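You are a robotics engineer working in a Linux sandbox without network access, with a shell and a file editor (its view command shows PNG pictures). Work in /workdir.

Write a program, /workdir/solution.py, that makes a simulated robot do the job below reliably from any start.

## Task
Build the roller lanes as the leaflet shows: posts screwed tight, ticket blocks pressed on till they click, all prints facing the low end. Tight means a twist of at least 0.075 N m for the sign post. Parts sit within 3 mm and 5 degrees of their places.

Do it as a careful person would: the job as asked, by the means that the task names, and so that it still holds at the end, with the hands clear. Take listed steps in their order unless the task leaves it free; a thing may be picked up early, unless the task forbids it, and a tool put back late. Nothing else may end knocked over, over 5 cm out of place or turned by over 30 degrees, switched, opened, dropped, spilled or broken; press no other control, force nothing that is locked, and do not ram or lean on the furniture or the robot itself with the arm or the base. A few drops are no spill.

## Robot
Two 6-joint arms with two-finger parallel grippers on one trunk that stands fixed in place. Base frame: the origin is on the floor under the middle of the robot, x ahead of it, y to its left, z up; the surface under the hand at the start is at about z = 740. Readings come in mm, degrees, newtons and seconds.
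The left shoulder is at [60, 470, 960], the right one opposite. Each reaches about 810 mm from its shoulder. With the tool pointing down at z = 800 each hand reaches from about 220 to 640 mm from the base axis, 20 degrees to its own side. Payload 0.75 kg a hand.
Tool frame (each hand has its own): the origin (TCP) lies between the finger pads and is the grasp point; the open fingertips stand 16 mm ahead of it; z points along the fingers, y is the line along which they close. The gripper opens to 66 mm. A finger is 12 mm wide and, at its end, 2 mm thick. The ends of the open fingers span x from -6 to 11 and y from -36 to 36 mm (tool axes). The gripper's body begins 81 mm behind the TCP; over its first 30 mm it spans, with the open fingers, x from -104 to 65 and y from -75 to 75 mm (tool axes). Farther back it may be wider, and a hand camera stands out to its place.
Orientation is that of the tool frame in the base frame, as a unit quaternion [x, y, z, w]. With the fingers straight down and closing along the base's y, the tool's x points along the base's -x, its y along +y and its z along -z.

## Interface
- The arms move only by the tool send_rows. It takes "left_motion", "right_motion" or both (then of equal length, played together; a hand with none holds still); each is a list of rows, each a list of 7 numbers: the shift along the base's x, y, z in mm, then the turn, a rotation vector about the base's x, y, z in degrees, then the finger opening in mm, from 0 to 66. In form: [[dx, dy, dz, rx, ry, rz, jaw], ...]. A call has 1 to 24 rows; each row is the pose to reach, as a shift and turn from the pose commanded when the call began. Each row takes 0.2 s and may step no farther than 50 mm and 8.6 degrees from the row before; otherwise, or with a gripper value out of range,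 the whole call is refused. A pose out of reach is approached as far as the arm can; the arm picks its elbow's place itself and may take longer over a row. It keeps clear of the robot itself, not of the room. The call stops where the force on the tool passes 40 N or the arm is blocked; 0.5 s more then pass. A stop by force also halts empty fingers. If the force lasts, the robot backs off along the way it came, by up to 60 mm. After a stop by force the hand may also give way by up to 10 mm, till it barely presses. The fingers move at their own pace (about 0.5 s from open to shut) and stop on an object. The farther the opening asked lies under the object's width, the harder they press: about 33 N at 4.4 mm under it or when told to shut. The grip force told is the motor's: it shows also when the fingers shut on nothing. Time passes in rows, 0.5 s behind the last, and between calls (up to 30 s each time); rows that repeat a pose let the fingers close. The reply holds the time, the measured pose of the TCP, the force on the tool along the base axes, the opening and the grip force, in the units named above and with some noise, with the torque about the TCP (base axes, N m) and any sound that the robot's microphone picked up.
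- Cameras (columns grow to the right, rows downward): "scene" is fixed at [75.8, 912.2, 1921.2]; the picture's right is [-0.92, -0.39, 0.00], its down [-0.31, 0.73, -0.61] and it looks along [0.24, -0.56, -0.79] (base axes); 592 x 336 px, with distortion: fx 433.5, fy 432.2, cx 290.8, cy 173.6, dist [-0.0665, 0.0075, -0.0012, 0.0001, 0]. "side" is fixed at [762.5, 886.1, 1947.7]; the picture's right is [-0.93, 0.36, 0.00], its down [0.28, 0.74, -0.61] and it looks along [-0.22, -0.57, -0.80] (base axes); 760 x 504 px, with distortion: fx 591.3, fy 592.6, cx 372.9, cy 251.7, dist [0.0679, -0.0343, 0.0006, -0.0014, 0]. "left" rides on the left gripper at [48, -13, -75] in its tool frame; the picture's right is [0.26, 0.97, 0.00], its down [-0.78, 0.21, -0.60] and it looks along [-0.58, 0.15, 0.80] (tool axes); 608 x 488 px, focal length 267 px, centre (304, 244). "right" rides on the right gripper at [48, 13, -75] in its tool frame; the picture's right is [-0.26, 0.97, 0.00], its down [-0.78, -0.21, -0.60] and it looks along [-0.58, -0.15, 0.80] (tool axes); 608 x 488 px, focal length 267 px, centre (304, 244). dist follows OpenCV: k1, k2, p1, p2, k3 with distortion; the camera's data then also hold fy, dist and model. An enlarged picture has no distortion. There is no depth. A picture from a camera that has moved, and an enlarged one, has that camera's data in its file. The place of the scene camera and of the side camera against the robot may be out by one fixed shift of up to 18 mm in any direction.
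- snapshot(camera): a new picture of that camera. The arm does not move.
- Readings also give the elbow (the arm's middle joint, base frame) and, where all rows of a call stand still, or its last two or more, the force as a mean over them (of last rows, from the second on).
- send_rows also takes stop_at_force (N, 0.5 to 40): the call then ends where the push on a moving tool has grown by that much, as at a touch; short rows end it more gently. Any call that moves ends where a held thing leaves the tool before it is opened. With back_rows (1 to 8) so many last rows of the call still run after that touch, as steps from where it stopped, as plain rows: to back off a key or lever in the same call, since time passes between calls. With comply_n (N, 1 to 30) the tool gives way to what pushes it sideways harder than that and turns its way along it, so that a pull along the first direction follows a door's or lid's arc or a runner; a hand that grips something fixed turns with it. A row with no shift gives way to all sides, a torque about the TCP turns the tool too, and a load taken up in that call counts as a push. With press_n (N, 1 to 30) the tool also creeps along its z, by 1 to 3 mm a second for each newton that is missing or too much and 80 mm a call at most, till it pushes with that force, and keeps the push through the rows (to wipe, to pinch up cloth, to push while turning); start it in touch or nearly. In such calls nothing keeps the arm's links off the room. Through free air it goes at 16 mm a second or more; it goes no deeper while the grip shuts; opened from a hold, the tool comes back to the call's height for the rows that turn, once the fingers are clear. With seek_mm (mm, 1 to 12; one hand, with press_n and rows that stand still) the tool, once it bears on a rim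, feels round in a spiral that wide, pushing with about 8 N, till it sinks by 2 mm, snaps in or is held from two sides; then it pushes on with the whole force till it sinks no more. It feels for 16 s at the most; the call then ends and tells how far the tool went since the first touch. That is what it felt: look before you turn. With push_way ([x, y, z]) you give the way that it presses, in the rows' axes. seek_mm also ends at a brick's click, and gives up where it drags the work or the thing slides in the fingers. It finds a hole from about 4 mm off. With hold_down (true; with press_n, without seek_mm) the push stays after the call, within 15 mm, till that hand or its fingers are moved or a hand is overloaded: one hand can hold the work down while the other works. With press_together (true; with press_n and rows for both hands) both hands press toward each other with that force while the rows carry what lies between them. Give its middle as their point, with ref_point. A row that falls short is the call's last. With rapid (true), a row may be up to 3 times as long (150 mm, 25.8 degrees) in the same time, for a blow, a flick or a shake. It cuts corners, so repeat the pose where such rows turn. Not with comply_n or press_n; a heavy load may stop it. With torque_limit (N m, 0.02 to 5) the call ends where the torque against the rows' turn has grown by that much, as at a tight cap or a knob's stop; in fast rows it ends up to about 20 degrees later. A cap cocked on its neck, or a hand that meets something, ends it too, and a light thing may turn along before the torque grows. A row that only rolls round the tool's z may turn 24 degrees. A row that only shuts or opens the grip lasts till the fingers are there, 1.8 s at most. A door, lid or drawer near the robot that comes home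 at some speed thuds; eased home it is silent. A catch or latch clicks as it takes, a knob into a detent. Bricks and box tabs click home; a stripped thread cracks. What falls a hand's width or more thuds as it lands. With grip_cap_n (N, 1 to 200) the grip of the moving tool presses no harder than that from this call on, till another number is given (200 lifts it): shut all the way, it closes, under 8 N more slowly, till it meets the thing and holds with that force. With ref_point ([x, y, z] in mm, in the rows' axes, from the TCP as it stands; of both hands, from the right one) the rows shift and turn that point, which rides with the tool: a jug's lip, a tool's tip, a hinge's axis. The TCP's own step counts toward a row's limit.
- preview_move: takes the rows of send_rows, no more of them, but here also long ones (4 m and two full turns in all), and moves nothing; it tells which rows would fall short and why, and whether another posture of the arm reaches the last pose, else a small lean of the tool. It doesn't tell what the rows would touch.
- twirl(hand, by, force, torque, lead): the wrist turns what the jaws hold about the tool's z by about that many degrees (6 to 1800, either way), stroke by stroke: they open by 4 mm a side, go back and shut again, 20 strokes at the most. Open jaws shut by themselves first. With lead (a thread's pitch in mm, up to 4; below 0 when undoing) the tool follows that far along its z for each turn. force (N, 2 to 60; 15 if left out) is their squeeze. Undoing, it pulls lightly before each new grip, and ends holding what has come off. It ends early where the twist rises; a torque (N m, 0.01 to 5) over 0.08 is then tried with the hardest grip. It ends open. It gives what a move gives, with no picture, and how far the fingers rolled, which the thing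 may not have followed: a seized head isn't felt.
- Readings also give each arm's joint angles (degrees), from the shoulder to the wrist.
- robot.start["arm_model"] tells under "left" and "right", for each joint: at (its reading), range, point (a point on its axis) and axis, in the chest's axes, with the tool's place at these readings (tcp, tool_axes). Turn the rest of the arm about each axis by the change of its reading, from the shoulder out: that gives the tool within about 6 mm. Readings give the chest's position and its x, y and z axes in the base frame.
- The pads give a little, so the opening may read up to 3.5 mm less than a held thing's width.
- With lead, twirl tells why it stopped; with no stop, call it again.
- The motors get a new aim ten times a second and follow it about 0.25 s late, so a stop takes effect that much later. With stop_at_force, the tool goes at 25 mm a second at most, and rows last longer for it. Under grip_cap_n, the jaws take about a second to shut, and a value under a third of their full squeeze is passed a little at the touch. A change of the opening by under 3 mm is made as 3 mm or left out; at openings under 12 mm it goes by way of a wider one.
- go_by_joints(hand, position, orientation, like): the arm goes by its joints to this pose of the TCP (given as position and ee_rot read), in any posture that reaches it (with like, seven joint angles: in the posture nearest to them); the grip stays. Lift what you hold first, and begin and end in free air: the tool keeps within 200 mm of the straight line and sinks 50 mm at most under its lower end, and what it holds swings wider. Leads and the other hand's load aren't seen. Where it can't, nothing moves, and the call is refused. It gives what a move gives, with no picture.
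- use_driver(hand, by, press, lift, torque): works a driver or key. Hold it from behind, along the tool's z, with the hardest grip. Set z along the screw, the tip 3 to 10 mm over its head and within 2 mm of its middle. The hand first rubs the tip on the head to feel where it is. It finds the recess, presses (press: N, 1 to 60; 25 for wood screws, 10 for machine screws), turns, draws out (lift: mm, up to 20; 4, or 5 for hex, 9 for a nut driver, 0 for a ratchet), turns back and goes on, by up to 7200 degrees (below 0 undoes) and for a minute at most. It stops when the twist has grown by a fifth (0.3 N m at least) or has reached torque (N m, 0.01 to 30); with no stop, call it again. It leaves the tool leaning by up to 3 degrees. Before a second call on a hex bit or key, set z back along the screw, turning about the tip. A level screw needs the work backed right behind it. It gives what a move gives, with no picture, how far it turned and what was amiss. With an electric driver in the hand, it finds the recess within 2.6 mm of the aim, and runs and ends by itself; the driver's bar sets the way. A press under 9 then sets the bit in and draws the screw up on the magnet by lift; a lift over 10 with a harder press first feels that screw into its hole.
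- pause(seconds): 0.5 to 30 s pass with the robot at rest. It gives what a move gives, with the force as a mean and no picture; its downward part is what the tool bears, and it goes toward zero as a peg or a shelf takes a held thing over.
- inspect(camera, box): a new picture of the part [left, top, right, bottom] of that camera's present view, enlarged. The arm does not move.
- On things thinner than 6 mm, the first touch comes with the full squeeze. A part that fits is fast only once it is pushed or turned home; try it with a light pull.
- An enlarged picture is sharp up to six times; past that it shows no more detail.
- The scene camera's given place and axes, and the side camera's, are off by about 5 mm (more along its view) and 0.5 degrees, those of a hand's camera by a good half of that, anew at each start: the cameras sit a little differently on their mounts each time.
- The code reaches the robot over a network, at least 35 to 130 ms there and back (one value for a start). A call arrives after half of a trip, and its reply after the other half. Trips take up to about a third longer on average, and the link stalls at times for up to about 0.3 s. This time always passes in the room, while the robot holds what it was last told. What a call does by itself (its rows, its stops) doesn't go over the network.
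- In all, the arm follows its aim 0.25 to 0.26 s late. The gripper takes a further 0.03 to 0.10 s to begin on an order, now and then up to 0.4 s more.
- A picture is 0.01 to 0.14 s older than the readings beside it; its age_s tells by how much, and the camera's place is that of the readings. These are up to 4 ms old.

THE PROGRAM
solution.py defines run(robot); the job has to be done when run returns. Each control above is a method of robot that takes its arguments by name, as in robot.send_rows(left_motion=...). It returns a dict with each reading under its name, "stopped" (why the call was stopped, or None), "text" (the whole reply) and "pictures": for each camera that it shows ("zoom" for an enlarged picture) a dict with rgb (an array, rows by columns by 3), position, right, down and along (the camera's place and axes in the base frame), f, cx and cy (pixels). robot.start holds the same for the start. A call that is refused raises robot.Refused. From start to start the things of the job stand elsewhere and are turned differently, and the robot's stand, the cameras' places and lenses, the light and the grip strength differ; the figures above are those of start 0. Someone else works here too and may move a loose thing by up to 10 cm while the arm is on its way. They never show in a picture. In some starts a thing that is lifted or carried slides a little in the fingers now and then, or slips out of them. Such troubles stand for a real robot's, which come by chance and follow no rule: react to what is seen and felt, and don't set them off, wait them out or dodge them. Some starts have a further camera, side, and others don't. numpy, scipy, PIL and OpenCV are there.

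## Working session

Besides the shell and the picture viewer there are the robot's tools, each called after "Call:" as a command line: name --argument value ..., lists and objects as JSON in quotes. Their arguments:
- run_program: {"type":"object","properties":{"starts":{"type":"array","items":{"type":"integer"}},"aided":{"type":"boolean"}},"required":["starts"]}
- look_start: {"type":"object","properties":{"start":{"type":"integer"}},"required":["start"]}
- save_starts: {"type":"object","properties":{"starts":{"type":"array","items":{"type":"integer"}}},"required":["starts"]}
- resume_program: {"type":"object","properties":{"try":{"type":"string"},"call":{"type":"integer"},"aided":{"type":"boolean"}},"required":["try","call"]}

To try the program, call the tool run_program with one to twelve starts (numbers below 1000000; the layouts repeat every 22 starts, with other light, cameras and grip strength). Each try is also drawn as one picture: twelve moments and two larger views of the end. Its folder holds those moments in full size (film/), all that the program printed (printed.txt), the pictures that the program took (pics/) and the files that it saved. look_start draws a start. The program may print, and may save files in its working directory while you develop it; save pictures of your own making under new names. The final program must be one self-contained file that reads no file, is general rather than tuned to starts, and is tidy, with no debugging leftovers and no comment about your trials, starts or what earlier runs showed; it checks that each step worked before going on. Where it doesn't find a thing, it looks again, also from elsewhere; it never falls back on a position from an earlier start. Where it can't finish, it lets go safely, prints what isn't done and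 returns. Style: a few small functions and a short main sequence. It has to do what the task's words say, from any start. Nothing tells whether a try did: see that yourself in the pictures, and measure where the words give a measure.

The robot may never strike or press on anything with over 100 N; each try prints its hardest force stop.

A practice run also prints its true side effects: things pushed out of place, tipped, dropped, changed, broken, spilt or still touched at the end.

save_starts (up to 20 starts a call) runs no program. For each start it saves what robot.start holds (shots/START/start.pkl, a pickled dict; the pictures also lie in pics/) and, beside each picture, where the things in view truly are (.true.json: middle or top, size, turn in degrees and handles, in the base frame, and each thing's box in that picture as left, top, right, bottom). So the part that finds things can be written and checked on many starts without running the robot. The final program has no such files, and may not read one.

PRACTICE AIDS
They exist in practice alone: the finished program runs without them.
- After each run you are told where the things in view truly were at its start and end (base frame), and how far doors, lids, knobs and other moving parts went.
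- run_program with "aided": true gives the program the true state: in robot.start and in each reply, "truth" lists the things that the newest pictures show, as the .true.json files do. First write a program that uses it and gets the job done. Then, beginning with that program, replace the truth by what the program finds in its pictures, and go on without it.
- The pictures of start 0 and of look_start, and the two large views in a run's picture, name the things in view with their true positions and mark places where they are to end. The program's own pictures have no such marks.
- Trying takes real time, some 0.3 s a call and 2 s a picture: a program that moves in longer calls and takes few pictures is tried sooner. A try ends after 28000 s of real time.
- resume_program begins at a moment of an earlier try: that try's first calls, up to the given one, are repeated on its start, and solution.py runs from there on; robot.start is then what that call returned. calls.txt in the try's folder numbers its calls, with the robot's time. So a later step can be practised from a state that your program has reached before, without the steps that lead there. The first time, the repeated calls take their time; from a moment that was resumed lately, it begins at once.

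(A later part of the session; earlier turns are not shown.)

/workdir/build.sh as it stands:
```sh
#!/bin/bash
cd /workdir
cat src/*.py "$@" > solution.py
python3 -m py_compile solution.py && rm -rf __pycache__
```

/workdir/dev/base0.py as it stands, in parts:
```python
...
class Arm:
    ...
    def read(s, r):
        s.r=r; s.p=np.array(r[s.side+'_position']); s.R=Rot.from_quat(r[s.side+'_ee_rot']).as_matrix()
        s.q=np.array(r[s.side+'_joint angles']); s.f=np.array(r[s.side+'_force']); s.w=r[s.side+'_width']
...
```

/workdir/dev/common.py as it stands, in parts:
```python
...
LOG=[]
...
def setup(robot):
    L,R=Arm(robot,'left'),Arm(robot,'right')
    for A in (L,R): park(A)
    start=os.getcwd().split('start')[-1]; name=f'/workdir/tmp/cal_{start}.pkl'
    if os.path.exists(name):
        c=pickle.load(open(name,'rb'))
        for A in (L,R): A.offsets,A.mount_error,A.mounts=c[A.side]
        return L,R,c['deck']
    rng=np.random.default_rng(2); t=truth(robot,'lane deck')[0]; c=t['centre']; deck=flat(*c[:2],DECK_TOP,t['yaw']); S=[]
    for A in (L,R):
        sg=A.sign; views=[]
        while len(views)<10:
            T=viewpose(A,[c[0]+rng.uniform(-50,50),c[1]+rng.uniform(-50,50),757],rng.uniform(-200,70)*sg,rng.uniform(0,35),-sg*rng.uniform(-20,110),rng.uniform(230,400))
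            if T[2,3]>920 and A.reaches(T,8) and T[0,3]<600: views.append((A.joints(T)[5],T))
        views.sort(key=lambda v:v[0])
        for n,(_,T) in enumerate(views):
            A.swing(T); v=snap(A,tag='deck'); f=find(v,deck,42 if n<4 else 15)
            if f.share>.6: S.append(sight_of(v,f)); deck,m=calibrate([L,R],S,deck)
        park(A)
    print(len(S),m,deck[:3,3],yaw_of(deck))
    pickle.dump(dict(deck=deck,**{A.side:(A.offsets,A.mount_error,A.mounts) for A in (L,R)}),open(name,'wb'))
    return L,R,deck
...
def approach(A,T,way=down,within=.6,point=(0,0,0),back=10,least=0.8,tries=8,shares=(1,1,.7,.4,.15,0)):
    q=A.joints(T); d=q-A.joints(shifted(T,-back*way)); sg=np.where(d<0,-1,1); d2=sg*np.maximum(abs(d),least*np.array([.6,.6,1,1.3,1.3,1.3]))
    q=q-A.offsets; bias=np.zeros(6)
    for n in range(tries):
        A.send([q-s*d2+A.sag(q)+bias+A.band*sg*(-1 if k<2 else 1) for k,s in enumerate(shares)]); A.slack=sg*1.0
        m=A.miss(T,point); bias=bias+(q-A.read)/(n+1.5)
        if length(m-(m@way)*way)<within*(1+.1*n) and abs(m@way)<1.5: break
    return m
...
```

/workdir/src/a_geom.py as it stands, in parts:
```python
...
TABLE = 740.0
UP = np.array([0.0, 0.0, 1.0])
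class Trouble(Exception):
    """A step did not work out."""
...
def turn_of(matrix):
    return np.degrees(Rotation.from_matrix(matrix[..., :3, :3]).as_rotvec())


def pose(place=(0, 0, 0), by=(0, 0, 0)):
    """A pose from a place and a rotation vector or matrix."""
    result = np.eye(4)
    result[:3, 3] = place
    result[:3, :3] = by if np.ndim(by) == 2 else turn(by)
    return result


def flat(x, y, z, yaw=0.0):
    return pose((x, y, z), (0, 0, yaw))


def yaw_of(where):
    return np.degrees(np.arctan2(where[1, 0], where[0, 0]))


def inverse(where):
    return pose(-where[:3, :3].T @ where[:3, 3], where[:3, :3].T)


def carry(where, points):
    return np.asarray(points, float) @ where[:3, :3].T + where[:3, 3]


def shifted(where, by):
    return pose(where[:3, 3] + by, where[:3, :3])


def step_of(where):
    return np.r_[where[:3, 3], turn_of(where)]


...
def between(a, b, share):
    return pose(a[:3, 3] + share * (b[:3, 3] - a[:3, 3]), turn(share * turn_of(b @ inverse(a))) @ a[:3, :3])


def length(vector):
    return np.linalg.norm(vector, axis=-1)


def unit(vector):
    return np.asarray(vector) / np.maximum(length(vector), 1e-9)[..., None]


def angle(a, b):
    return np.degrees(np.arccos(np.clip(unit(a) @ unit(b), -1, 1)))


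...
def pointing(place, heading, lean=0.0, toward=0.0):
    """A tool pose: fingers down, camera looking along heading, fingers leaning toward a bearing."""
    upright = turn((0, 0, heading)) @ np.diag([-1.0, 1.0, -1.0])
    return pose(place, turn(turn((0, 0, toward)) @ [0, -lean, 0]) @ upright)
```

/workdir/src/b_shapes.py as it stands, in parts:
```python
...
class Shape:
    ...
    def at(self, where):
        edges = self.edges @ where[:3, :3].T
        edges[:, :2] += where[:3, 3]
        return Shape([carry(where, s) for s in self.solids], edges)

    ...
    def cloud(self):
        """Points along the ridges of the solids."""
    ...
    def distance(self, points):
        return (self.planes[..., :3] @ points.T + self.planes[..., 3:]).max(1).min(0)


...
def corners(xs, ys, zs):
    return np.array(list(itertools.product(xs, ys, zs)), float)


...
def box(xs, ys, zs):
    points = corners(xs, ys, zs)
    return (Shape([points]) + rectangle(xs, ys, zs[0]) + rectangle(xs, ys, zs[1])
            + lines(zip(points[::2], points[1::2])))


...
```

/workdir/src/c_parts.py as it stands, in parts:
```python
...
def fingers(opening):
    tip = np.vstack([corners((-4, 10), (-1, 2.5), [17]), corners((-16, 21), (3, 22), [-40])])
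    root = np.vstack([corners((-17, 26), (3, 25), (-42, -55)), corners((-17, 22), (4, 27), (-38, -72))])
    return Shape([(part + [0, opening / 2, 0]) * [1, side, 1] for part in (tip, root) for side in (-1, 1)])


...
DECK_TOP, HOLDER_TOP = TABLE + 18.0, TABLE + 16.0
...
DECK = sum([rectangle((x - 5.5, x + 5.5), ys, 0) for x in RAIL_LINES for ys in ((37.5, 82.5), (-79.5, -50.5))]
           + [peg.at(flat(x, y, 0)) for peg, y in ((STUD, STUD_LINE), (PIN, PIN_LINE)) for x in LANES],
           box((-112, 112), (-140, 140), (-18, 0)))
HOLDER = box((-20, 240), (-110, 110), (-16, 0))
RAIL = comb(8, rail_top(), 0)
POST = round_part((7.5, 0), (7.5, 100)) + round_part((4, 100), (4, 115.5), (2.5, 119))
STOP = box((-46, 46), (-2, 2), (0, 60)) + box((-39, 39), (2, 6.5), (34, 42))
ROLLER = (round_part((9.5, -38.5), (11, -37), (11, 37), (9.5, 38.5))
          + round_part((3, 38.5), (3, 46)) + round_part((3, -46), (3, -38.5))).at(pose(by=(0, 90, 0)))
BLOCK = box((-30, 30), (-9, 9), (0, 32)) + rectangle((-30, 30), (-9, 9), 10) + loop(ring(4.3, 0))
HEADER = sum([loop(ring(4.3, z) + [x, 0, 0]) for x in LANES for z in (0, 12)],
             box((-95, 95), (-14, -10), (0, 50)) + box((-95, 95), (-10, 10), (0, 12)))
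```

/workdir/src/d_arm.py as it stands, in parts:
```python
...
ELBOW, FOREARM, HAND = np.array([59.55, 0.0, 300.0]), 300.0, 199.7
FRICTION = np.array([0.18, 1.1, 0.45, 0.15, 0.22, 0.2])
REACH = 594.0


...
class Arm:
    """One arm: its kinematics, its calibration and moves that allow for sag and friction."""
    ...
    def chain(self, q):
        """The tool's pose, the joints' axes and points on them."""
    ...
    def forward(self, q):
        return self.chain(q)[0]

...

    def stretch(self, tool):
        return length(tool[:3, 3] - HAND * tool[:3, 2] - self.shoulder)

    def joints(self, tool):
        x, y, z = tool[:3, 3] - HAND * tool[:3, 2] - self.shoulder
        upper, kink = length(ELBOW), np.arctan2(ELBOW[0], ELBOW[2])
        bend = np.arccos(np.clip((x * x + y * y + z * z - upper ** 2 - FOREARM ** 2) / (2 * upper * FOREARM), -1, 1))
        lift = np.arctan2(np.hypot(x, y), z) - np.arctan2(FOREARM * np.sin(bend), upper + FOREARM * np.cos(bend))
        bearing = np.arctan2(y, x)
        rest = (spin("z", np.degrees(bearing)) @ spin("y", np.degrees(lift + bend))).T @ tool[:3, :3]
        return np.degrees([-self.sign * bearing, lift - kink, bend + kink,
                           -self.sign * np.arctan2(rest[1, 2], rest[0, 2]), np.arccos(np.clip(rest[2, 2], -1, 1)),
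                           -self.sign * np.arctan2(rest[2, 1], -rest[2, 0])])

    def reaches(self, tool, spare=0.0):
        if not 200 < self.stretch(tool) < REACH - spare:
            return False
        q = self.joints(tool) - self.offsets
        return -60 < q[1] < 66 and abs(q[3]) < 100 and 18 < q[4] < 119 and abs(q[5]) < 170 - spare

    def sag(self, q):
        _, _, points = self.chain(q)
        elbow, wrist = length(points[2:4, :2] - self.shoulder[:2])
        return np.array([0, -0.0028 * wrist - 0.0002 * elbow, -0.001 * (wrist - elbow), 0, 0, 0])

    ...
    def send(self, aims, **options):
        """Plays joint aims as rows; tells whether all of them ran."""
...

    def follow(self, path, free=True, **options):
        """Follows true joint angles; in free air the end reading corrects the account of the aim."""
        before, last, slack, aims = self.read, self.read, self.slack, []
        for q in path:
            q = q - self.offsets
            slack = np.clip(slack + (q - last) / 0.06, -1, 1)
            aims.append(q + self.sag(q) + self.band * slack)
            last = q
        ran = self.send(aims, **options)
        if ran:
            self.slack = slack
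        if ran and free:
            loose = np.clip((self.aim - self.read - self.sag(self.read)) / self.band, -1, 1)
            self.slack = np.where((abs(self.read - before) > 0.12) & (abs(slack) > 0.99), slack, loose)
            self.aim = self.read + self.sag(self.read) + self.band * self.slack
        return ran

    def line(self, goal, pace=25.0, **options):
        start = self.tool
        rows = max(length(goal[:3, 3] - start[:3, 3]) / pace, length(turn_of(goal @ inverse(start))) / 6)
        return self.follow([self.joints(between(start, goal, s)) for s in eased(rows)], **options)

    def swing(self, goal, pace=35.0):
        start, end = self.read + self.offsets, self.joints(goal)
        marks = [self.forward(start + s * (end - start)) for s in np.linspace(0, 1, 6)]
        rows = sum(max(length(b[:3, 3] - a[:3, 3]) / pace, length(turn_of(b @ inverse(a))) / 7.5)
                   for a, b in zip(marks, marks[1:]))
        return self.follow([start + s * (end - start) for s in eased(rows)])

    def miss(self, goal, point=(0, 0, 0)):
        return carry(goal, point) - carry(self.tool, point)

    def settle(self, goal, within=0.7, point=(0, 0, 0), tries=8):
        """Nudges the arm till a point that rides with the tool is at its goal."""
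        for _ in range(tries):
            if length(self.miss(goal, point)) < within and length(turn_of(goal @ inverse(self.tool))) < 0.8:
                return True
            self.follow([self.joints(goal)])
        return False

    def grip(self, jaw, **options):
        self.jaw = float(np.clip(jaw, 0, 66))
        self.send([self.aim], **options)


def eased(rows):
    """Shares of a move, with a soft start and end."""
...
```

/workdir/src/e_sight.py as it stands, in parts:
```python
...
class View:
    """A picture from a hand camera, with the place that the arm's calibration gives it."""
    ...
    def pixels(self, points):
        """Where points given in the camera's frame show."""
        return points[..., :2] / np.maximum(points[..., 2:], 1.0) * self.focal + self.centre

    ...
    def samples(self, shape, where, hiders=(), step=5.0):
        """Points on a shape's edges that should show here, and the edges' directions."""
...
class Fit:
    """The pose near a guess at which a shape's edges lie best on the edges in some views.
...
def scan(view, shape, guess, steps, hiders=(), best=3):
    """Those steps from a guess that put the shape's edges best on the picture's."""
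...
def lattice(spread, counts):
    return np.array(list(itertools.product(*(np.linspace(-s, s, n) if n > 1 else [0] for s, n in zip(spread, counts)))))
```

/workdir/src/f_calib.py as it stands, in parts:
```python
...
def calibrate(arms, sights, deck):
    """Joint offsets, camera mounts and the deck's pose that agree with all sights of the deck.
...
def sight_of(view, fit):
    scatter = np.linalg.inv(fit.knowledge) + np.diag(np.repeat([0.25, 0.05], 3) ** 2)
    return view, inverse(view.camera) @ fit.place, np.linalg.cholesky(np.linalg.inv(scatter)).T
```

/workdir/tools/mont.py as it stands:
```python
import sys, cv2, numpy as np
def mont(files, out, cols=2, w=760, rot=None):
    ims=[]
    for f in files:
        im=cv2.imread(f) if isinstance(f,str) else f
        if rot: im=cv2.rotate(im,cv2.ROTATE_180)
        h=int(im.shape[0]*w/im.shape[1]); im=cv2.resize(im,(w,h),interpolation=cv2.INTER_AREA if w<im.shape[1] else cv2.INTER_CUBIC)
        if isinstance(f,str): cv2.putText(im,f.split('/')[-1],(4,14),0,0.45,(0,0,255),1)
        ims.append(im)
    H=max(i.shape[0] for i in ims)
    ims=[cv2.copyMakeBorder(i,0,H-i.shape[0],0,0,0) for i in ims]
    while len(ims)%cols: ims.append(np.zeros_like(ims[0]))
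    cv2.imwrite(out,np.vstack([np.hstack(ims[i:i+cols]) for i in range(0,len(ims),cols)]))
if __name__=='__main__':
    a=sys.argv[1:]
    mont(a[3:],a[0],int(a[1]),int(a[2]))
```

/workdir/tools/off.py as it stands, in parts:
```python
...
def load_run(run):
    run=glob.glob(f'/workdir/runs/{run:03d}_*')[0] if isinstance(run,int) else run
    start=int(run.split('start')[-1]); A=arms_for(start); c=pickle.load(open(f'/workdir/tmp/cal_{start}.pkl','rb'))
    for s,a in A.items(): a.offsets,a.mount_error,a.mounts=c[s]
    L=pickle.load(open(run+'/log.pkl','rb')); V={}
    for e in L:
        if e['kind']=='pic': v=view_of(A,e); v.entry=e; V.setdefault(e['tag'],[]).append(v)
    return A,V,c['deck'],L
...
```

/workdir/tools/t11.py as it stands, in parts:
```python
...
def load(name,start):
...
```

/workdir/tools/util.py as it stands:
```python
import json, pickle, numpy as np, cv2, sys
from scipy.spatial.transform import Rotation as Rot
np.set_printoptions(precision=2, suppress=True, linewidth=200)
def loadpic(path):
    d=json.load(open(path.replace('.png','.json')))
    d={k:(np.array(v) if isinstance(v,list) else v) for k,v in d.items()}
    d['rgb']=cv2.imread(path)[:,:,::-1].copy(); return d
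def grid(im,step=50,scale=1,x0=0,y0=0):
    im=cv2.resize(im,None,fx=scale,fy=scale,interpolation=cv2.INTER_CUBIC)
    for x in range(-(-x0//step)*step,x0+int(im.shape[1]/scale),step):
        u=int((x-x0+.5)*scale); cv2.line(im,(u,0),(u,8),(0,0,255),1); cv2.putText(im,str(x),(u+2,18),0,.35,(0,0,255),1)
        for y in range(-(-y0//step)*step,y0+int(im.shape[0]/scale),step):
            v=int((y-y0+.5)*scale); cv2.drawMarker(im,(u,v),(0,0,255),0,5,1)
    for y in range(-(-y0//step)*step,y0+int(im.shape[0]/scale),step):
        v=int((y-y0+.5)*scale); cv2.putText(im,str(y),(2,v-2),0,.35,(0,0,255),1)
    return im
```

View /workdir/tmp/b.png

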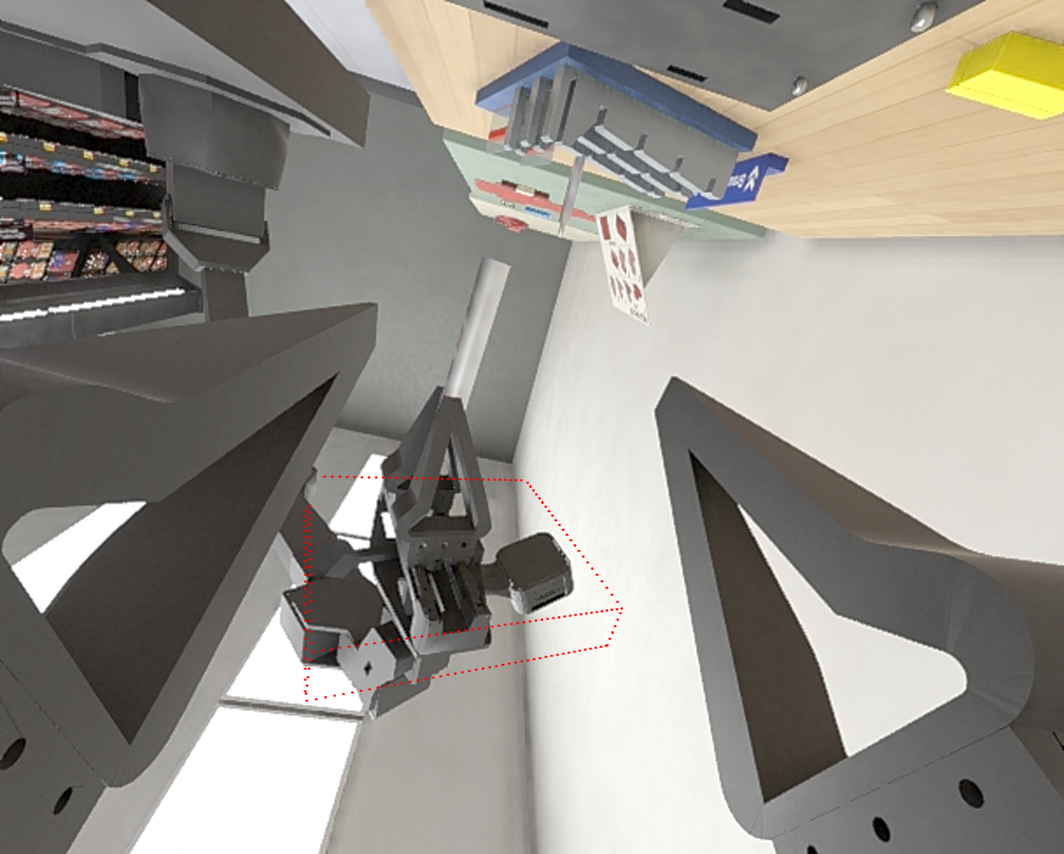

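```bash
cd /workdir && python3 - <<'EOF'
import re
s=open('src/d_arm.py').read()
old=s[s.index("    def stretch(self, tool):"):s.index("    def sag(self, q):")]
new='''    def stretch(self, tool):
        return length(tool[..., :3, 3] - HAND * tool[..., :3, 2] - self.shoulder)

    def joints(self, tool):
        x, y, z = (tool[..., :3, 3] - HAND * tool[..., :3, 2] - self.shoulder).T
        upper, kink = length(ELBOW), np.arctan2(ELBOW[0], ELBOW[2])
        bend = np.arccos(np.clip((x * x + y * y + z * z - upper ** 2 - FOREARM ** 2) / (2 * upper * FOREARM), -1, 1))
        lift = np.arctan2(np.hypot(x, y), z) - np.arctan2(FOREARM * np.sin(bend), upper + FOREARM * np.cos(bend))
        bearing = np.arctan2(y, x)
        rest = Rotation.from_euler("YZ", -np.stack([lift + bend, bearing], -1)).as_matrix() @ tool[..., :3, :3]
        return np.degrees(np.stack([
            -self.sign * bearing, lift - kink, bend + kink, -self.sign * np.arctan2(rest[..., 1, 2], rest[..., 0, 2]),
            np.arccos(np.clip(rest[..., 2, 2], -1, 1)), -self.sign * np.arctan2(rest[..., 2, 1], -rest[..., 2, 0])], -1))

    def spare(self, tool):
        """How far a pose lies inside the arm's range, in mm of reach or degrees of a joint."""
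        q, stretch = self.joints(tool) - self.offsets, self.stretch(tool)
        return np.minimum(np.minimum(q - LOWEST, HIGHEST - q).min(-1), np.minimum(REACH - stretch, stretch - 200))

'''
s=s.replace(old,new)
s=s.replace("REACH = 594.0\n","""SOFTNESS = np.array([0.38, 0.38, 0.15, 0.9, 0.3, 0.9])
LOWEST, HIGHEST = np.array([-60, -60, 0, -115, 14, -172]), np.array([140, 68, 170, 115, 123, 172])
REACH = 596.0
""")
s=s.replace('''    def follow(self, path, free=True, **options):
        """Follows true joint angles; in free air the end reading corrects the account of the aim."""
        before, last, slack, aims = self.read, self.read, self.slack, []
        for q in path:
            q = q - self.offsets
            slack = np.clip(slack + (q - last) / 0.06, -1, 1)
            aims.append(q + self.sag(q) + self.band * slack)
            last = q
''','''    def effort(self, q, force, point):
        """How far the joints' aims must lead for the hand to push with a force at a point of the tool."""
        tool, axes, points = self.chain(q)
        return SOFTNESS * (np.cross(axes, carry(tool, point) - points) @ force) / 1000

    def follow(self, path, free=True, **options):
        """Follows true joint angles; in free air the end reading corrects the account of the aim."""
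        before, last, slack, aims = self.read, self.read, self.slack, []
        for q in path:
            q = q - self.offsets
            slack = np.clip(slack + (q - last) / 0.06, -1, 1)
            aims.append(q + self.sag(q) + self.band * slack)
            last = q
''')
open('src/d_arm.py','w').write(s)
EOF
sed -i 's/A.reaches(T,8)/A.spare(T)>8/' dev/common.py
cat > tools/t21.py <<'EOF'
from off import *
import glob
# regress (aim-read-sag) on joint torque from force readings
X=[];Y=[]
for n in (11,12,13):
    try: A,V,deck,LOG=load_run(n)
    except Exception as e: print(n,e); continue
    for e in LOG:
        if e['kind']!='take' or e['r']['stopped']: continue
        a=A[e['side']]; T,ax,pt=a.chain(e['read']); F=np.array(e['r'][e['side']+'_force']); M=np.array(e['r'][e['side']+'_torque'])
        tau=-(np.cross(ax,T[:3,3]-pt)@F/1000+ax@M)
        X.append(tau); Y.append(e['aim']-e['read']-a.sag(e['read']))
X=np.array(X);Y=np.array(Y); print(X.shape)
for j in range(6):
    k=abs(Y[:,j])<8
    p=np.polyfit(Y[k,j],X[k,j],1); print(j,1/p[0],p[1],np.std(X[k,j]-np.polyval(p,Y[k,j])),X[k,j].std(),abs(X[k,j]).max())
EOF
cd tools && python3 t21.py
```

```text
(215, 6)
0 0.4237430464927019 0.3310788314933323 0.8845535295222243 2.130870218712516 8.6991524113131
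1 1.1034307637426952 0.3960729229641194 1.87673609056787 2.1828683360736103 7.668486316301401
2 0.3601544714878037 0.8197300107204608 2.311982560166664 2.889308492069403 9.314108577636665
3 1.2817884075162707 0.0698201958162324 0.38600686438037507 0.5767269166980882 2.248622998535465
4 1.4147557060708038 0.523782808987337 1.67105681442347 1.718559208380527 4.911740061606671
5 345.528292723323 0.00918750881306597 0.03582192072024729 0.03584429777923004 0.1015998760060444
```

```bash
cd /workdir && cat > src/g_world.py <<'EOF'


# ---------------------------------------------------------------- the things on the table

PALM = box((-104, 65), (-75, 75), (-111, -81)) + box((28, 68), (-35, 35), (-85, -66))
WRIST = box((-104, 45), (-45, 45), (-245, -111))
PALM_POINTS = np.vstack([corners(np.linspace(-104, 65, 10), np.linspace(-75, 75, 9), (-111, -81)),
                         corners((28, 48, 68), np.linspace(-35, 35, 5), [-66]),
                         corners((-104, -55, 0, 45), (-45, 0, 45), np.linspace(-245, -130, 6))])
X, Y, Z = np.eye(3)


@lru_cache(maxsize=16)
def hand(opening):
    return fingers(opening) + PALM + WRIST


def spins(axis, step):
    return np.array([pose(by=axis * degrees) for degrees in range(0, 360, step)])


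def pinch(points, axis, width, depth, cost=0.0, rolls=(np.eye(4),)):
    """Grips that close along an axis, from all sides: the tool's pose, the width and a cost for each."""
    first = np.cross(axis, Z if axis[2] == 0 else X)
    frame = pose(by=np.column_stack([first, axis, np.cross(first, axis)]))
    return [(roll @ pose(point) @ frame @ flip @ tilt @ pose((-2.5, 0, -depth)), width, cost) for point in points
            for roll in rolls for flip in spins(Z, 180)[:2 if len(rolls) == 1 else 1] for tilt in spins(Y, 10)]


class Kind:
    """A sort of part: its shape, its grips, its symmetries and how deep it goes into its seat."""

    def __init__(self, name, shape, entry=0.0, grips=(), same=(np.eye(4),)):
        self.name, self.shape, self.entry, self.same = name, shape, entry, np.array(same)
        self.middle = (shape.cloud.min(0) + shape.cloud.max(0)) / 2
        self.grips, self.widths, self.costs = (np.array([grip[k] for grip in grips]) for k in range(3))

    def opening(self, k):
        return min(self.widths[k] + 13, 66)

    @lru_cache(maxsize=None)
    def fits(self, k):
        """Whether the open hand in this grip stays clear of the part itself."""
        return apart(hand(self.opening(k)), self.grips[k], self.shape, np.eye(4)) > 1.5


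def apart(one, here, other, there):
    into = inverse(here) @ there
    return min(one.distance(carry(into, other.cloud)).min(), other.distance(carry(inverse(into), one.cloud)).min())


ROLLS, SPINS = spins(X, 15), spins(Z, 15)
KINDS = {kind.name: kind for kind in (
    Kind("deck", DECK), Kind("holder", HOLDER),
    Kind("post", POST, 11.5, pinch([(0, 0, 70)], Y, 15, 6, 0, SPINS) + pinch([(0, 0, 90), (0, 0, 48)], Y, 15, 6, 0.3, SPINS),
         SPINS),
    Kind("rail", RAIL, 11, pinch([(0, 12, 27), (0, -36, 22)], X, 16, 5) + pinch([(0, 60, 32), (0, -78, 42)], X, 16, 5, 1)
         + pinch([(0, 12, 20)], Z, 40, 10, 1)),
    Kind("roller", ROLLER, 24.5, pinch([(0, 0, 0)], Y, 22, 9.5, 0, ROLLS) + pinch([(-22, 0, 0), (22, 0, 0)], Y, 22, 9.5, 1, ROLLS),
         np.concatenate([ROLLS, ROLLS @ flat(0, 0, 0, 180)])),
    Kind("stop", STOP, 50.5, pinch([(0, 0, 52)], Y, 4, 11) + pinch([(-22, 0, 52), (22, 0, 52)], Y, 4, 11, 1)
         + pinch([(0, 0, 30), (-30, 0, 30), (30, 0, 30)], Z, 60, 14, 1)),
    Kind("block", BLOCK, 14, pinch([(0, 0, 20)], Y, 18, 6) + pinch([(-18, 0, 20), (18, 0, 20)], Y, 18, 6, 1)
         + pinch([(0, 0, 16), (-18, 0, 16), (18, 0, 16)], Z, 32, 11, 0.5) + pinch([(0, 0, 16)], X, 60, 11, 0.5)),
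    Kind("header", HEADER, 19, pinch([(0, -12, 34)], Y, 4, 4) + pinch([(x, -12, 34) for x in (-70, -35, 35, 70)], Y, 4, 4, 1)
         + pinch([(x, -8, 25) for x in (-40, 0, 40)], Z, 50, 10, 1)))}


class Thing:
    def __init__(self, kind, place):
        self.kind, self.shape, self.place, self.seat = kind, kind.shape, place, None

    @property
    def middle(self):
        return carry(self.place, self.kind.middle)


class Relief:
    """The heights of things over the table, for a quick test of where a hand may be."""

    CORNER, CELL, SIZE = np.array([0.0, -900.0]), 2.0, np.array([550, 900])

    def __init__(self, things):
        heights = np.full(self.SIZE[::-1], TABLE, np.float32)
        solids = [carry(thing.place, solid) for thing in things for solid in thing.shape.solids]
        for solid in sorted(solids, key=lambda s: s[:, 2].max()):
            cv2.fillConvexPoly(heights, cv2.convexHull(self.cells(solid)), solid[:, 2].max())
        self.near, self.far = (cv2.dilate(heights, cv2.getStructuringElement(cv2.MORPH_ELLIPSE, (n, n))) for n in (3, 11))

    def cells(self, points):
        return np.rint((points[..., :2] - self.CORNER) / self.CELL).clip(0, self.SIZE - 1).astype(np.int32)

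    def room(self, points, wide=True):
        """How far the lowest of some points is above what stands there."""
        column, row = self.cells(points).T
        return (points[:, 2] - (self.far if wide else self.near)[row, column]).min()

    def admits(self, tool, opening):
        return (self.room(carry(tool, fingers(opening).cloud), False) > 0.5
                and self.room(carry(tool, PALM_POINTS)) > 5)
EOF
cat > src/h_plan.py <<'EOF'


# ---------------------------------------------------------------- planning

def strain(arm, tools):
    """What each tool pose costs an arm: leaning and the ends of its range count, out of reach is endless."""
    spare, lean = arm.spare(tools), angle(tools[..., :3, 2], -UP)
    return np.where(spare > 3, (lean / 40) ** 2 + 6 / spare.clip(1), np.inf)


def raised(arm, tool, by):
    """A pose higher up, drawn in toward the shoulder as far as the reach needs it."""
    tool = shifted(tool, by * UP)
    inward = unit((arm.shoulder - tool[:3, 3]) * [1, 1, 0])
    while arm.stretch(tool) > REACH - 4 and length((arm.shoulder - tool[:3, 3])[:2]) > 200:
        tool = shifted(tool, 4 * inward)
    return tool


def stands(arm, kind, place, lift):
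    """The strain of each grip on a part at some place and a little above it."""
    tools = place @ kind.grips
    costs = strain(arm, tools)
    tools[:, 2, 3] += lift
    return np.where(arm.spare(tools) > 3, costs, np.inf)


def open_to(kind, k, place, relief):
    return kind.fits(k) and relief.admits(place @ kind.grips[k], kind.opening(k))


def grips_at(arm, kind, places, lift, relief, among=None):
    """For each grip the least strain at any of some places, and which place that is."""
    costs = np.array([stands(arm, kind, place, lift) for place in places])
    best, which = np.full(len(kind.grips), np.inf), np.zeros(len(kind.grips), int)
    for k in np.flatnonzero(costs.min(0) + (0 if among is None else among) < 6):
        for n in np.argsort(costs[:, k])[:4]:
            if costs[n, k] < 6 and open_to(kind, k, places[n], relief):
                best[k], which[k] = costs[n, k], n
                break
    return best, which


def way_is_free(arm, path, load, relief):
    """Whether the hand and its load keep clear along joint positions, as far as its ends allow."""
    points = np.vstack([fingers(round(arm.width)).cloud[::3], PALM_POINTS, load])
    rooms = np.array([relief.room(carry(arm.forward(q), points)) for q in path])
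    return rooms.min() >= min(25, rooms[0] - 3, rooms[-1] - 3)


def travel(arm, goal, relief, load=np.empty((0, 3))):
    """Swings an arm to a pose, over whatever stands in between."""
    for up, down in sorted(itertools.product(range(0, 300, 50), repeat=2), key=sum):
        marks = [arm.tool] + [raised(arm, tool, by) for tool, by in ((arm.tool, up), (goal, down)) if by] + [goal]
        joints = arm.joints(np.array(marks))
        path = np.vstack([np.linspace(a, b, 14) for a, b in zip(joints, joints[1:])])
        if way_is_free(arm, path, load, relief):
            return arm.swing(*marks[1:])
    raise Trouble("no free way for the %s hand" % arm.side)
EOF
python3 - <<'EOF'
s=open('/workdir/src/d_arm.py').read()
old=s[s.index("    def swing(self, goal"):s.index("    def miss(self")]
new='''    def swing(self, *goals, pace=35.0):
        """Goes through some poses, straight in its joints."""
        start, path = self.read + self.offsets, []
        for end in map(self.joints, goals):
            marks = [self.forward(q) for q in np.linspace(start, end, 6)]
            rows = sum(max(length(b[:3, 3] - a[:3, 3]) / pace, length(turn_of(b @ inverse(a))) / 7.5)
                       for a, b in zip(marks, marks[1:]))
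            path += [start + s * (end - start) for s in eased(rows)]
            start = end
        return self.follow(path)

'''
s=s.replace(old,new)
s=s.replace('''    def grip(self, jaw, **options):''','''    def approach(self, goal, point=(0, 0, 0), within=0.5, tries=8):
        """Comes down to a pose with all joints' play taken up, anew till a point of the tool is over its goal."""
        q = self.joints(goal)
        run = q - self.joints(shifted(goal, 9 * UP))
        ways = np.where(run < 0, -1, 1)
        run = ways * np.maximum(abs(run), [0.5, 0.5, 0.8, 1, 1, 1])
        aim = q - self.offsets + self.sag(q)
        for n in range(tries):
            self.send([aim - share * run + self.band * ways * (1 if share < 1 else -1)
                       for share in (1, 1, 0.7, 0.4, 0.15, 0)])
            self.slack = 1.0 * ways
            miss = self.miss(goal, point)
            if length(miss[:2]) < within * (1 + n / 10) and abs(miss[2]) < 1.5:
                break
            aim = aim + (q - self.offsets - self.read) / (n + 1.5)

    def press(self, force, point=(0, 0, 0), **options):
        """Pushes with about this force from where the hand stands."""
        lead = self.effort(self.read, force, point)
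        aim = self.read + self.sag(self.read) + lead + self.band * np.clip(lead / 0.2, -1, 1)
        return self.send(np.linspace(self.aim, aim, 5)[1:], **options)

    def relax(self):
        self.slack = np.zeros(6)
        self.send(np.linspace(self.aim, self.read + self.sag(self.read), 3)[1:])

    def grip(self, jaw, **options):''')
open('/workdir/src/d_arm.py','w').write(s)
EOF
python3 - <<'EOF'
import json,pickle
s=pickle.load(open('/workdir/shots/1/start.pkl','rb')); print(s.keys())
for t in json.load(open('/workdir/shots/1/pics/000_side.true.json'))[:30] if isinstance(json.load(open('/workdir/shots/1/pics/000_side.true.json')),list) else json.load(open('/workdir/shots/1/pics/000_side.true.json')).items(): print(t)
EOF
```

```text
dict_keys(['stopped', 'text', 'clock', 'left_position', 'left_ee_rot', 'left_force', 'left_torque', 'left_width', 'left_grasp_force', 'left_joint angles', 'left_elbow', 'right_position', 'right_ee_rot', 'right_force', 'right_torque', 'right_width', 'right_grasp_force', 'right_joint angles', 'right_elbow', 'chest position', 'chest axes', 'pictures', 'arm_model'])
('time_s', 0.0)
('things', [{'name': 'lane deck', 'centre': [421.0, -153.0, 756.0], 'size': [224.0, 280.0, 32.0], 'yaw': 91.0, 'tilt': 0, 'foot_top_z': [740.0, 772.0], 'box': [254, 203, 393, 300]}, {'name': 'side rail', 'centre': [501.0, -361.0, 778.0], 'size': [16.0, 210.0, 67.0], 'yaw': -110.0, 'tilt': 0, 'foot_top_z': [745.0, 812.0], 'box': [223, 172, 309, 195]}, {'name': 'side rail', 'centre': [484.0, -408.0, 778.0], 'size': [16.0, 210.0, 67.0], 'yaw': -110.0, 'tilt': 0, 'foot_top_z': [745.0, 812.0], 'box': [226, 160, 310, 181]}, {'name': 'side rail', 'centre': [467.0, -455.0, 778.0], 'size': [16.0, 210.0, 67.0], 'yaw': -110.0, 'tilt': 0, 'foot_top_z': [745.0, 812.0], 'box':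 [229, 147, 310, 167]}, {'name': 'roller', 'centre': [273.0, 90.0, 751.0], 'size': [92.0, 22.0, 22.0], 'yaw': -88.0, 'tilt': 0, 'foot_top_z': [740.0, 762.0], 'box': [407, 287, 431, 322]}, {'name': 'roller', 'centre': [587.0, 121.0, 751.0], 'size': [92.0, 22.0, 22.0], 'yaw': -64.0, 'tilt': 0, 'foot_top_z': [740.0, 762.0], 'box': [269, 350, 301, 383]}, {'name': 'roller', 'centre': [515.0, 252.0, 757.0], 'size': [92.0, 22.0, 22.0], 'yaw': 95.0, 'tilt': 3, 'foot_top_z': [745.0, 768.0], 'box': [326, 390, 353, 437]}, {'name': 'roller', 'centre': [378.0, -6.0, 751.0], 'size': [92.0, 22.0, 22.0], 'yaw': -2.0, 'tilt': 0, 'foot_top_z': [740.0, 762.0], 'box': [340, 275, 378, 293]}, {'name': 'roller', 'centre': [324.0, 295.0, 754.0], 'size': [92.0, 22.0, 22.0], 'yaw': 82.0, 'tilt': 5, 'foot_top_z': [739.0, 769.0], 'box': [428, 374, 451, 423]}, {'name': 'roller', 'centre': [388.0, 148.0, 757.0], 'size': [92.0, 22.0, 22.0], 'yaw': -54.0, 'tilt': 22, 'foot_top_z': [743.0, 771.0], 'box': [362, 329, 400, 356]}, {'name': 'roller', 'centre': [388.0, 299.0, 754.0], 'size': [92.0, 22.0, 22.0], 'yaw': 76.0, 'tilt': 5, 'foot_top_z': [739.0, 769.0], 'box': [402, 387, 420, 438]}, {'name': 'roller', 'centre': [498.0, 78.0, 757.0], 'size': [92.0, 22.0, 22.0], 'yaw': -90.0, 'tilt': 0, 'foot_top_z': [746.0, 768.0], 'box': [310, 314, 330, 352]}, {'name': 'front stop', 'centre': [359.0, -506.0, 774.0], 'size': [92.0, 9.0, 60.0], 'yaw': -110.0, 'tilt': 0, 'foot_top_z': [744.0, 804.0], 'box': [301, 119, 307, 155]}, {'name': 'front stop', 'centre': [406.0, -523.0, 774.0], 'size': [92.0, 9.0, 60.0], 'yaw': -110.0, 'tilt': 0, 'foot_top_z': [744.0, 804.0], 'box': [283, 119, 289, 153]}, {'name': 'header sign', 'centre': [655.0, -511.0, 765.0], 'size': [190.0, 24.0, 50.0], 'yaw': -92.0, 'tilt': 0, 'foot_top_z':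 [740.0, 790.0], 'box': [190, 136, 210, 198]}, {'name': 'sign post', 'centre': [485.0, -525.0, 815.0], 'size': [15.0, 15.0, 119.0], 'yaw': -110.0, 'tilt': 0, 'foot_top_z': [756.0, 875.0], 'box': [249, 114, 263, 152]}])
```

```bash
cd /workdir && python3 - <<'EOF'
s=open('/workdir/src/g_world.py').read()
old=s[s.index("class Thing:"):s.index("class Relief:")]
new='''class Thing:
    """A part or a fixture; one that sits in a fixture has its pose given in that fixture's frame."""

    def __init__(self, kind, local, fixture=None):
        self.kind, self.shape, self.local, self.fixture = kind, kind.shape, local, fixture

    @property
    def place(self):
        return self.fixture.place @ self.local if self.fixture else self.local

    @property
    def middle(self):
        return carry(self.place, self.kind.middle)


'''
s=s.replace(old,new)
open('/workdir/src/g_world.py','w').write(s)
EOF
cat > src/i_skills.py <<'EOF'


# ---------------------------------------------------------------- handling

AHEAD, BETWEEN = (152, 0, 456, 244), (152, 70, 456, 314)


class Bench:
    """The two arms and all that is known of the table."""

    def __init__(self, robot):
        self.arms = self.left, self.right = Arm(robot, "left"), Arm(robot, "right")
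        self.things = []

    def relief(self, *without):
        return Relief([thing for thing in self.things if thing not in without])

    def hiders(self, near, *without):
        return [(thing.shape, thing.place) for thing in self.things
                if thing not in without and thing.fixture not in without and length(thing.middle - near) < 200]

    def whole(self, fixture, *without):
        """A fixture's shape with all that sits in it."""
        return sum((thing.shape.at(thing.local) for thing in self.things
                    if thing.fixture is fixture and thing not in without), fixture.shape)


def snap(arm, part=None):
    reply = arm.robot.inspect(camera=arm.side, box=list(part)) if part else arm.robot.snapshot(camera=arm.side)
    return View(arm, reply["pictures"]["zoom" if part else arm.side])


def level(where, z):
    return flat(*where[:2, 3], z, yaw_of(where))


def sight_fixture(bench, views, fixture, held=None, hiders=()):
    """A fixture's pose as these views show it, which cancels the arm's own error there."""
    shape = bench.whole(fixture, held)
    fit = Fit(views, shape, fixture.place, (2, 2, 2, 0.6, 0.6, 0.8), (10, 6, 4, 3, 2), hiders)
    say("  fixture", fixture.kind.name, "%.2f" % fit.share, fit.count, step_of(inverse(fixture.place) @ fit.place), fit.doubt)
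    show(views, [(shape, fit.place)], hiders)
    if fit.share < 0.4:
        raise Trouble("the %s is not where it was" % fixture.kind.name)
    fixture.local = level(fit.place, fixture.local[2, 3])
    return fit.place


def sight_loose(bench, views, thing):
    shape, guess = thing.shape.at(inverse(pose(thing.middle)) @ thing.place), pose(thing.middle)
    hiders = bench.hiders(thing.middle, thing)
    starts = [guess] + scan(views[0], shape, guess, lattice((10, 10, 0, 0, 0, 8), (11, 11, 1, 1, 1, 5)), hiders, 2)
    fit = max((Fit(views, shape, start, (4, 4, 2.5, 1.5, 1.5, 4), (8, 5, 3, 2, 2), hiders) for start in starts),
              key=lambda f: f.count)
    say("  loose", thing.kind.name, "%.2f" % fit.share, fit.count, step_of(inverse(guess) @ fit.place), fit.doubt)
    show(views, [(shape, fit.place)], hiders)
    if fit.share < 0.4:
        raise Trouble("the %s is not where it was" % thing.kind.name)
    thing.local = fit.place @ inverse(guess) @ thing.place
    return thing.place


def sight_held(views, thing, hold):
    """Where a part really sits in the fingers: it can slide along the pads and swing between them."""
    shape, tool = thing.shape.at(hold), views[0].tool
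    starts = [tool] + scan(views[0], shape, tool, lattice((6, 0, 6, 0, 9, 0), (13, 1, 7, 1, 19, 1)), best=3)
    fit = max((Fit(views, shape, start, (3, 0.6, 3, 0.8, 4, 0.8), (10, 6, 4, 3, 2, 2)) for start in starts),
              key=lambda f: f.count)
    say("  held", thing.kind.name, "%.2f" % fit.share, fit.count, step_of(inverse(tool) @ fit.place), fit.doubt)
    show(views, [(shape, fit.place)])
    return inverse(tool) @ fit.place @ hold


def backed(tool, by, up=0.0):
    return shifted(tool, up * UP - by * tool[:3, 2])


def pick(bench, arm, thing, k):
    """Looks at a part, takes it in one of its grips and lifts it; gives its pose in the tool frame."""
    kind, everything = thing.kind, bench.relief()
    hovers = (raised(arm, backed(thing.place @ kind.grips[k], 55), up) for up in range(0, 200, 15))
    arm.grip(66)
    travel(arm, next(tool for tool in hovers if everything.admits(shifted(tool, -8 * UP), 66)), everything)
    if thing.fixture:
        place = sight_fixture(bench, [snap(arm)], thing.fixture) @ thing.local
    else:
        place = sight_loose(bench, [snap(arm)], thing)
    tool = place @ kind.grips[k]
    arm.grip(kind.opening(k))
    arm.line(backed(tool, 20), pace=15)
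    arm.line(tool, pace=8)
    arm.settle(tool, 1.0, tries=3)
    say("  at grip", arm.miss(tool))
    arm.grip(0)
    arm.grip(0)
    state(arm, "  shut")
    if not -4.5 < arm.width - kind.widths[k] < 1.5:
        raise Trouble("the fingers missed the %s" % kind.name)
    hold = inverse(tool) @ place
    arm.line(shifted(arm.tool, 22 * UP), pace=4)
    state(arm, "  lifted")
    arm.line(raised(arm, arm.tool, 40))
    return hold


def best_turn(arm, thing, place, hold, relief, opening):
    """Of the poses that are the same for a part's shape, the one that suits the hand best."""
    tools = place @ thing.kind.same @ inverse(hold)
    costs = strain(arm, tools)
    for n in np.argsort(costs):
        if costs[n] < np.inf and relief.admits(tools[n], opening):
            return thing.kind.same[n]
    raise Trouble("the %s can't be set down in this grip" % thing.kind.name)


def sink(arm, tool, point, push):
    """Goes down to a pose in short steps and pushes; gives how far above it the part has stopped."""
    arm.line(tool, pace=3, free=False)
    arm.press(-push * UP, point)
    return -arm.miss(tool, point)[2]


def insert(bench, arm, thing, hold, seat, opening):
    """Carries a held part over its seat on the deck and lowers it in."""
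    kind, deck, relief = thing.kind, bench.deck, bench.relief(thing)
    seat = seat @ best_turn(arm, thing, deck.place @ seat, hold, relief, opening)
    tool = deck.place @ seat @ inverse(hold)
    travel(arm, raised(arm, tool, kind.entry + 30), relief, carry(hold, thing.shape.cloud))
    for attempt in range(5):
        views = [snap(arm, BETWEEN), snap(arm)]
        hold = sight_held(views, thing, hold)
        place = sight_fixture(bench, views[::-1], deck, thing, [(thing.shape, arm.tool @ hold)]) @ seat
        tool, point = place @ inverse(hold), hold[:3, 3]
        arm.line(shifted(tool, (kind.entry + 14) * UP))
        arm.approach(shifted(tool, (kind.entry + 3) * UP), point)
        say("  over", arm.miss(tool, point), turn_of(tool @ inverse(arm.tool)))
        show([snap(arm, BETWEEN)], [])
        left = sink(arm, shifted(tool, (kind.entry - 5) * UP), point, 4) + kind.entry - 5
        say("  entered", left, arm.miss(tool, point), arm.force)
        if left < kind.entry - 2:
            return tool, hold
        arm.relax()
        arm.line(shifted(tool, (kind.entry + 12) * UP), pace=5)
    raise Trouble("the %s doesn't go in" % kind.name)
EOF
cat > dev/common.py <<'EOF'
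import pickle, time, os
np.set_printoptions(precision=2, suppress=True, linewidth=200)
LOG=[]
out=open('out.txt','w')
def say(*a): print(*a,file=out,flush=True)
def slim(r): return {a:b for a,b in r.items() if a not in('pictures','truth','arm_model')}
def state(A,tag=''):
    r=A.reply; say(tag,A.tool[:3,3],'F',A.force,'M',r[A.side+'_torque'],'w',A.width,r[A.side+'_grasp_force'],r['stopped'] or '',words(r))
def words(r):
    return ' | '.join(l for l in r['text'].split('\n') if not l.startswith(('left_','right_','chest','truth','clock','stopped: None')))[:400]
SHOWN=[0]
def show(views,things,hiders=()):
    ims=[]
    for view in views:
        im=(255*(view.rgb[:,:,::-1]/255.)**.75).astype(np.uint8)
        for shape,where in things:
            P,D=view.samples(shape,where,hiders,6)
            for u in view.pixels(carry(inverse(view.camera)@where,P)): cv2.circle(im,(int(u[0]*16),int(u[1]*16)),12,(0,0,255),-1,cv2.LINE_AA,4)
        ims.append(im)
    SHOWN[0]+=1; cv2.imwrite('s%03d.jpg'%SHOWN[0],np.hstack(ims)); say('    [s%03d]'%SHOWN[0])
_snap=snap
def snap(A,box=None,tag=''):
    v=_snap(A,box)
    LOG.append(dict(kind='pic',side=A.side,read=A.read.copy(),width=A.width,tag=tag,n=SHOWN[0]+1,pic=dict(rgb=v.rgb,f=v.focal,cx=v.centre[0]+.5,cy=v.centre[1]+.5,**dict(zip(('right','down','along','position'),(A.forward(A.read)@pose(A.mounts[-1][:3],A.mounts[-1][3:]))[:3].T))))); return v
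CAMP={'left':np.array([48.,-13,-75]),'right':np.array([48.,13,-75])}
def viewpose(A,target,heading,lean,toward,d,off=18):
    T=pointing((0,0,0),heading,lean,toward); a=np.array([-np.sin(np.radians(off)),A.sign*.08,np.cos(np.radians(off))])
    return shifted(T,np.array(target,float)-T[:3,:3]@(CAMP[A.side]+d*a))
def save(): pickle.dump(LOG,open('log.pkl','wb'))
def truth(robot,name): return [t for t in robot.start['truth'] if t['name']==name]
def find(view,deck,wide,hiders=()):
    G=scan(view,DECK,deck,lattice((wide,wide,0,0,0,wide/6),(2*int(wide/3)+1,2*int(wide/3)+1,1,1,1,5)),best=2)
    F=[Fit([view],DECK,g,(20,20,20,5,5,5),(16,10,6,4,3,2,2) if wide>10 else (4,3,2),hiders) for g in G+[deck]]
    return max(F,key=lambda f:f.count)
def park(A): A.swing(pointing((300,A.sign*470,1050),0))
def setup(robot):
    B=Bench(robot); L,R=B.arms
    for A in (L,R): park(A)
    start=os.getcwd().split('start')[-1]; name=f'/workdir/tmp/cal_{start}.pkl'
    if os.path.exists(name):
        c=pickle.load(open(name,'rb'))
        for A in (L,R): A.offsets,A.mount_error,A.mounts=c[A.side]
        deck=c['deck']
    else:
        rng=np.random.default_rng(2); t=truth(robot,'lane deck')[0]; c=t['centre']; deck=flat(*c[:2],DECK_TOP,t['yaw']); S=[]
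        for A in (L,R):
            sg=A.sign; views=[]
            while len(views)<10:
                T=viewpose(A,[c[0]+rng.uniform(-50,50),c[1]+rng.uniform(-50,50),757],rng.uniform(-200,70)*sg,rng.uniform(0,35),-sg*rng.uniform(-20,110),rng.uniform(230,400))
                if T[2,3]>920 and A.spare(T)>8 and T[0,3]<600: views.append((A.joints(T)[5],T))
            views.sort(key=lambda v:v[0])
            for n,(_,T) in enumerate(views):
                A.swing(T); v=snap(A,tag='deck'); f=find(v,deck,42 if n<4 else 15)
                if f.share>.6: S.append(sight_of(v,f)); deck,m=calibrate([L,R],S,deck)
            park(A)
        print(len(S),m,deck[:3,3],yaw_of(deck))
        pickle.dump(dict(deck=deck,**{A.side:(A.offsets,A.mount_error,A.mounts) for A in (L,R)}),open(name,'wb'))
    B.deck=Thing(KINDS['deck'],deck); B.things=[B.deck]
    return B
def stock(B,rack):
    B.holder=H=Thing(KINDS['holder'],rack); B.things.append(H)
    B.things+=[Thing(KINDS['rail'],flat(x,0,0),H) for x in (0,50,100)]+[Thing(KINDS['post'],flat(x,40,0),H) for x in (160,215)]+[Thing(KINDS['stop'],flat(185,y,-12),H) for y in (-35,-85)]
def of(B,name): return [t for t in B.things if t.kind.name==name]
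def direct(B,A,thing,seat):
    relief=B.relief(thing); kind=thing.kind
    a,_=grips_at(A,kind,[thing.place],60,relief); b,w=grips_at(A,kind,B.deck.place@seat@kind.same,kind.entry+20,relief,a)
    c=a+b+kind.costs; k=int(c.argmin()); say('plan',kind.name,A.side,k,c[k],a[k],b[k],step_of(kind.grips[k])); return k,c[k]
_take=Arm.take
def take(self,reply):
    _take(self,reply)
    if hasattr(self,'aim'): LOG.append(dict(kind='take',side=self.side,aim=self.aim.copy(),read=self.read.copy(),r=slim(reply),tag=getattr(self,'tag','')))
Arm.take=take
def run(robot):
    try: main(robot)
    finally: save()
EOF
cat > dev/e7.py <<'EOF'
def main(robot):
    B=setup(robot); A=B.right; stock(B,flat(506.5,-358.3,756,-109.7))
    post=of(B,'post')[0]; seat=flat(48,126,0)
    k,c=direct(B,A,post,seat); hold=pick(B,A,post,k)
    tool,hold=insert(B,A,post,hold,seat,28); point=hold[:3,3]; foot=carry(tool,point)
    show([snap(A,BETWEEN)],[])
    for F in (8,12,4): A.press(-F*UP,point); say('press',F,A.miss(tool,point),A.force)
    A.tag='turn'
    for n in range(8):
        q=A.aim.copy(); A.send([q+[0,0,0,0,0,s*7.5] for s in (1,2)]); say('turn',A.read[5],A.miss(tool,point)[2]); state(A)
    show([snap(A,BETWEEN)],[])
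EOF
./build.sh dev/common.py dev/e7.py
```

```text
(no output)
```

Call:
run_program --starts '[1]' --aided true

```text
start 1: the program ran to its end; ended at 53 s after 38 calls; force stops 0; side effects: lanes post is still touched; picture: runs/014_start1/film.png
truly, at the start (base frame, mm): lane deck middle [421.0, -153.0, 756.0], turned 91.0 degrees; side rail middle [501.0, -361.0, 778.0], turned -110.0 degrees; side rail middle [484.0, -408.0, 778.0], turned -110.0 degrees; side rail middle [467.0, -455.0, 778.0], turned -110.0 degrees; roller middle [273.0, 90.0, 751.0], turned -88.0 degrees; roller middle [587.0, 121.0, 751.0], turned -64.0 degrees; roller middle [515.0, 252.0, 757.0], turned 95.0 degrees; roller middle [378.0, -6.0, 751.0], turned -2.0 degrees; roller middle [324.0, 295.0, 754.0], turned 82.0 degrees; roller middle [388.0, 148.0, 757.0], turned -54.0 degrees; roller middle [388.0, 299.0, 754.0], turned 76.0 degrees; roller middle [498.0, 78.0, 757.0], turned -90.0 degrees; front stop middle [359.0, -506.0, 774.0], turned -110.0 degrees; front stop middle [406.0, -523.0, 774.0], turned -110.0 degrees; header sign middle [655.0, -511.0, 765.0], turned -92.0 degrees; sign post middle [485.0, -525.0, 815.0], turned -110.0 degrees
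truly, at the end (base frame, mm): lane deck middle [420.0, -153.0, 756.0], turned 92.0 degrees; side rail middle [501.0, -361.0, 778.0], turned -110.0 degrees; side rail middle [484.0, -408.0, 778.0], turned -110.0 degrees; side rail middle [467.0, -455.0, 778.0], turned -110.0 degrees; roller middle [273.0, 90.0, 751.0], turned -88.0 degrees; roller middle [587.0, 121.0, 751.0], turned -64.0 degrees; roller middle [515.0, 252.0, 757.0], turned 95.0 degrees; roller middle [378.0, -6.0, 751.0], turned -2.0 degrees; roller middle [324.0, 295.0, 754.0], turned 82.0 degrees; roller middle [388.0, 148.0, 757.0], turned -54.0 degrees; roller middle [388.0, 299.0, 754.0], turned 76.0 degrees; roller middle [498.0, 78.0, 757.0], turned -90.0 degrees; front stop middle [359.0, -506.0, 774.0], turned -110.0 degrees; front stop middle [406.0, -523.0, 774.0], turned -110.0 degrees; header sign middle [655.0, -511.0, 765.0], turned -92.0 degrees; sign post middle [293.0, -109.0, 824.0], turned 15.0 degrees
```

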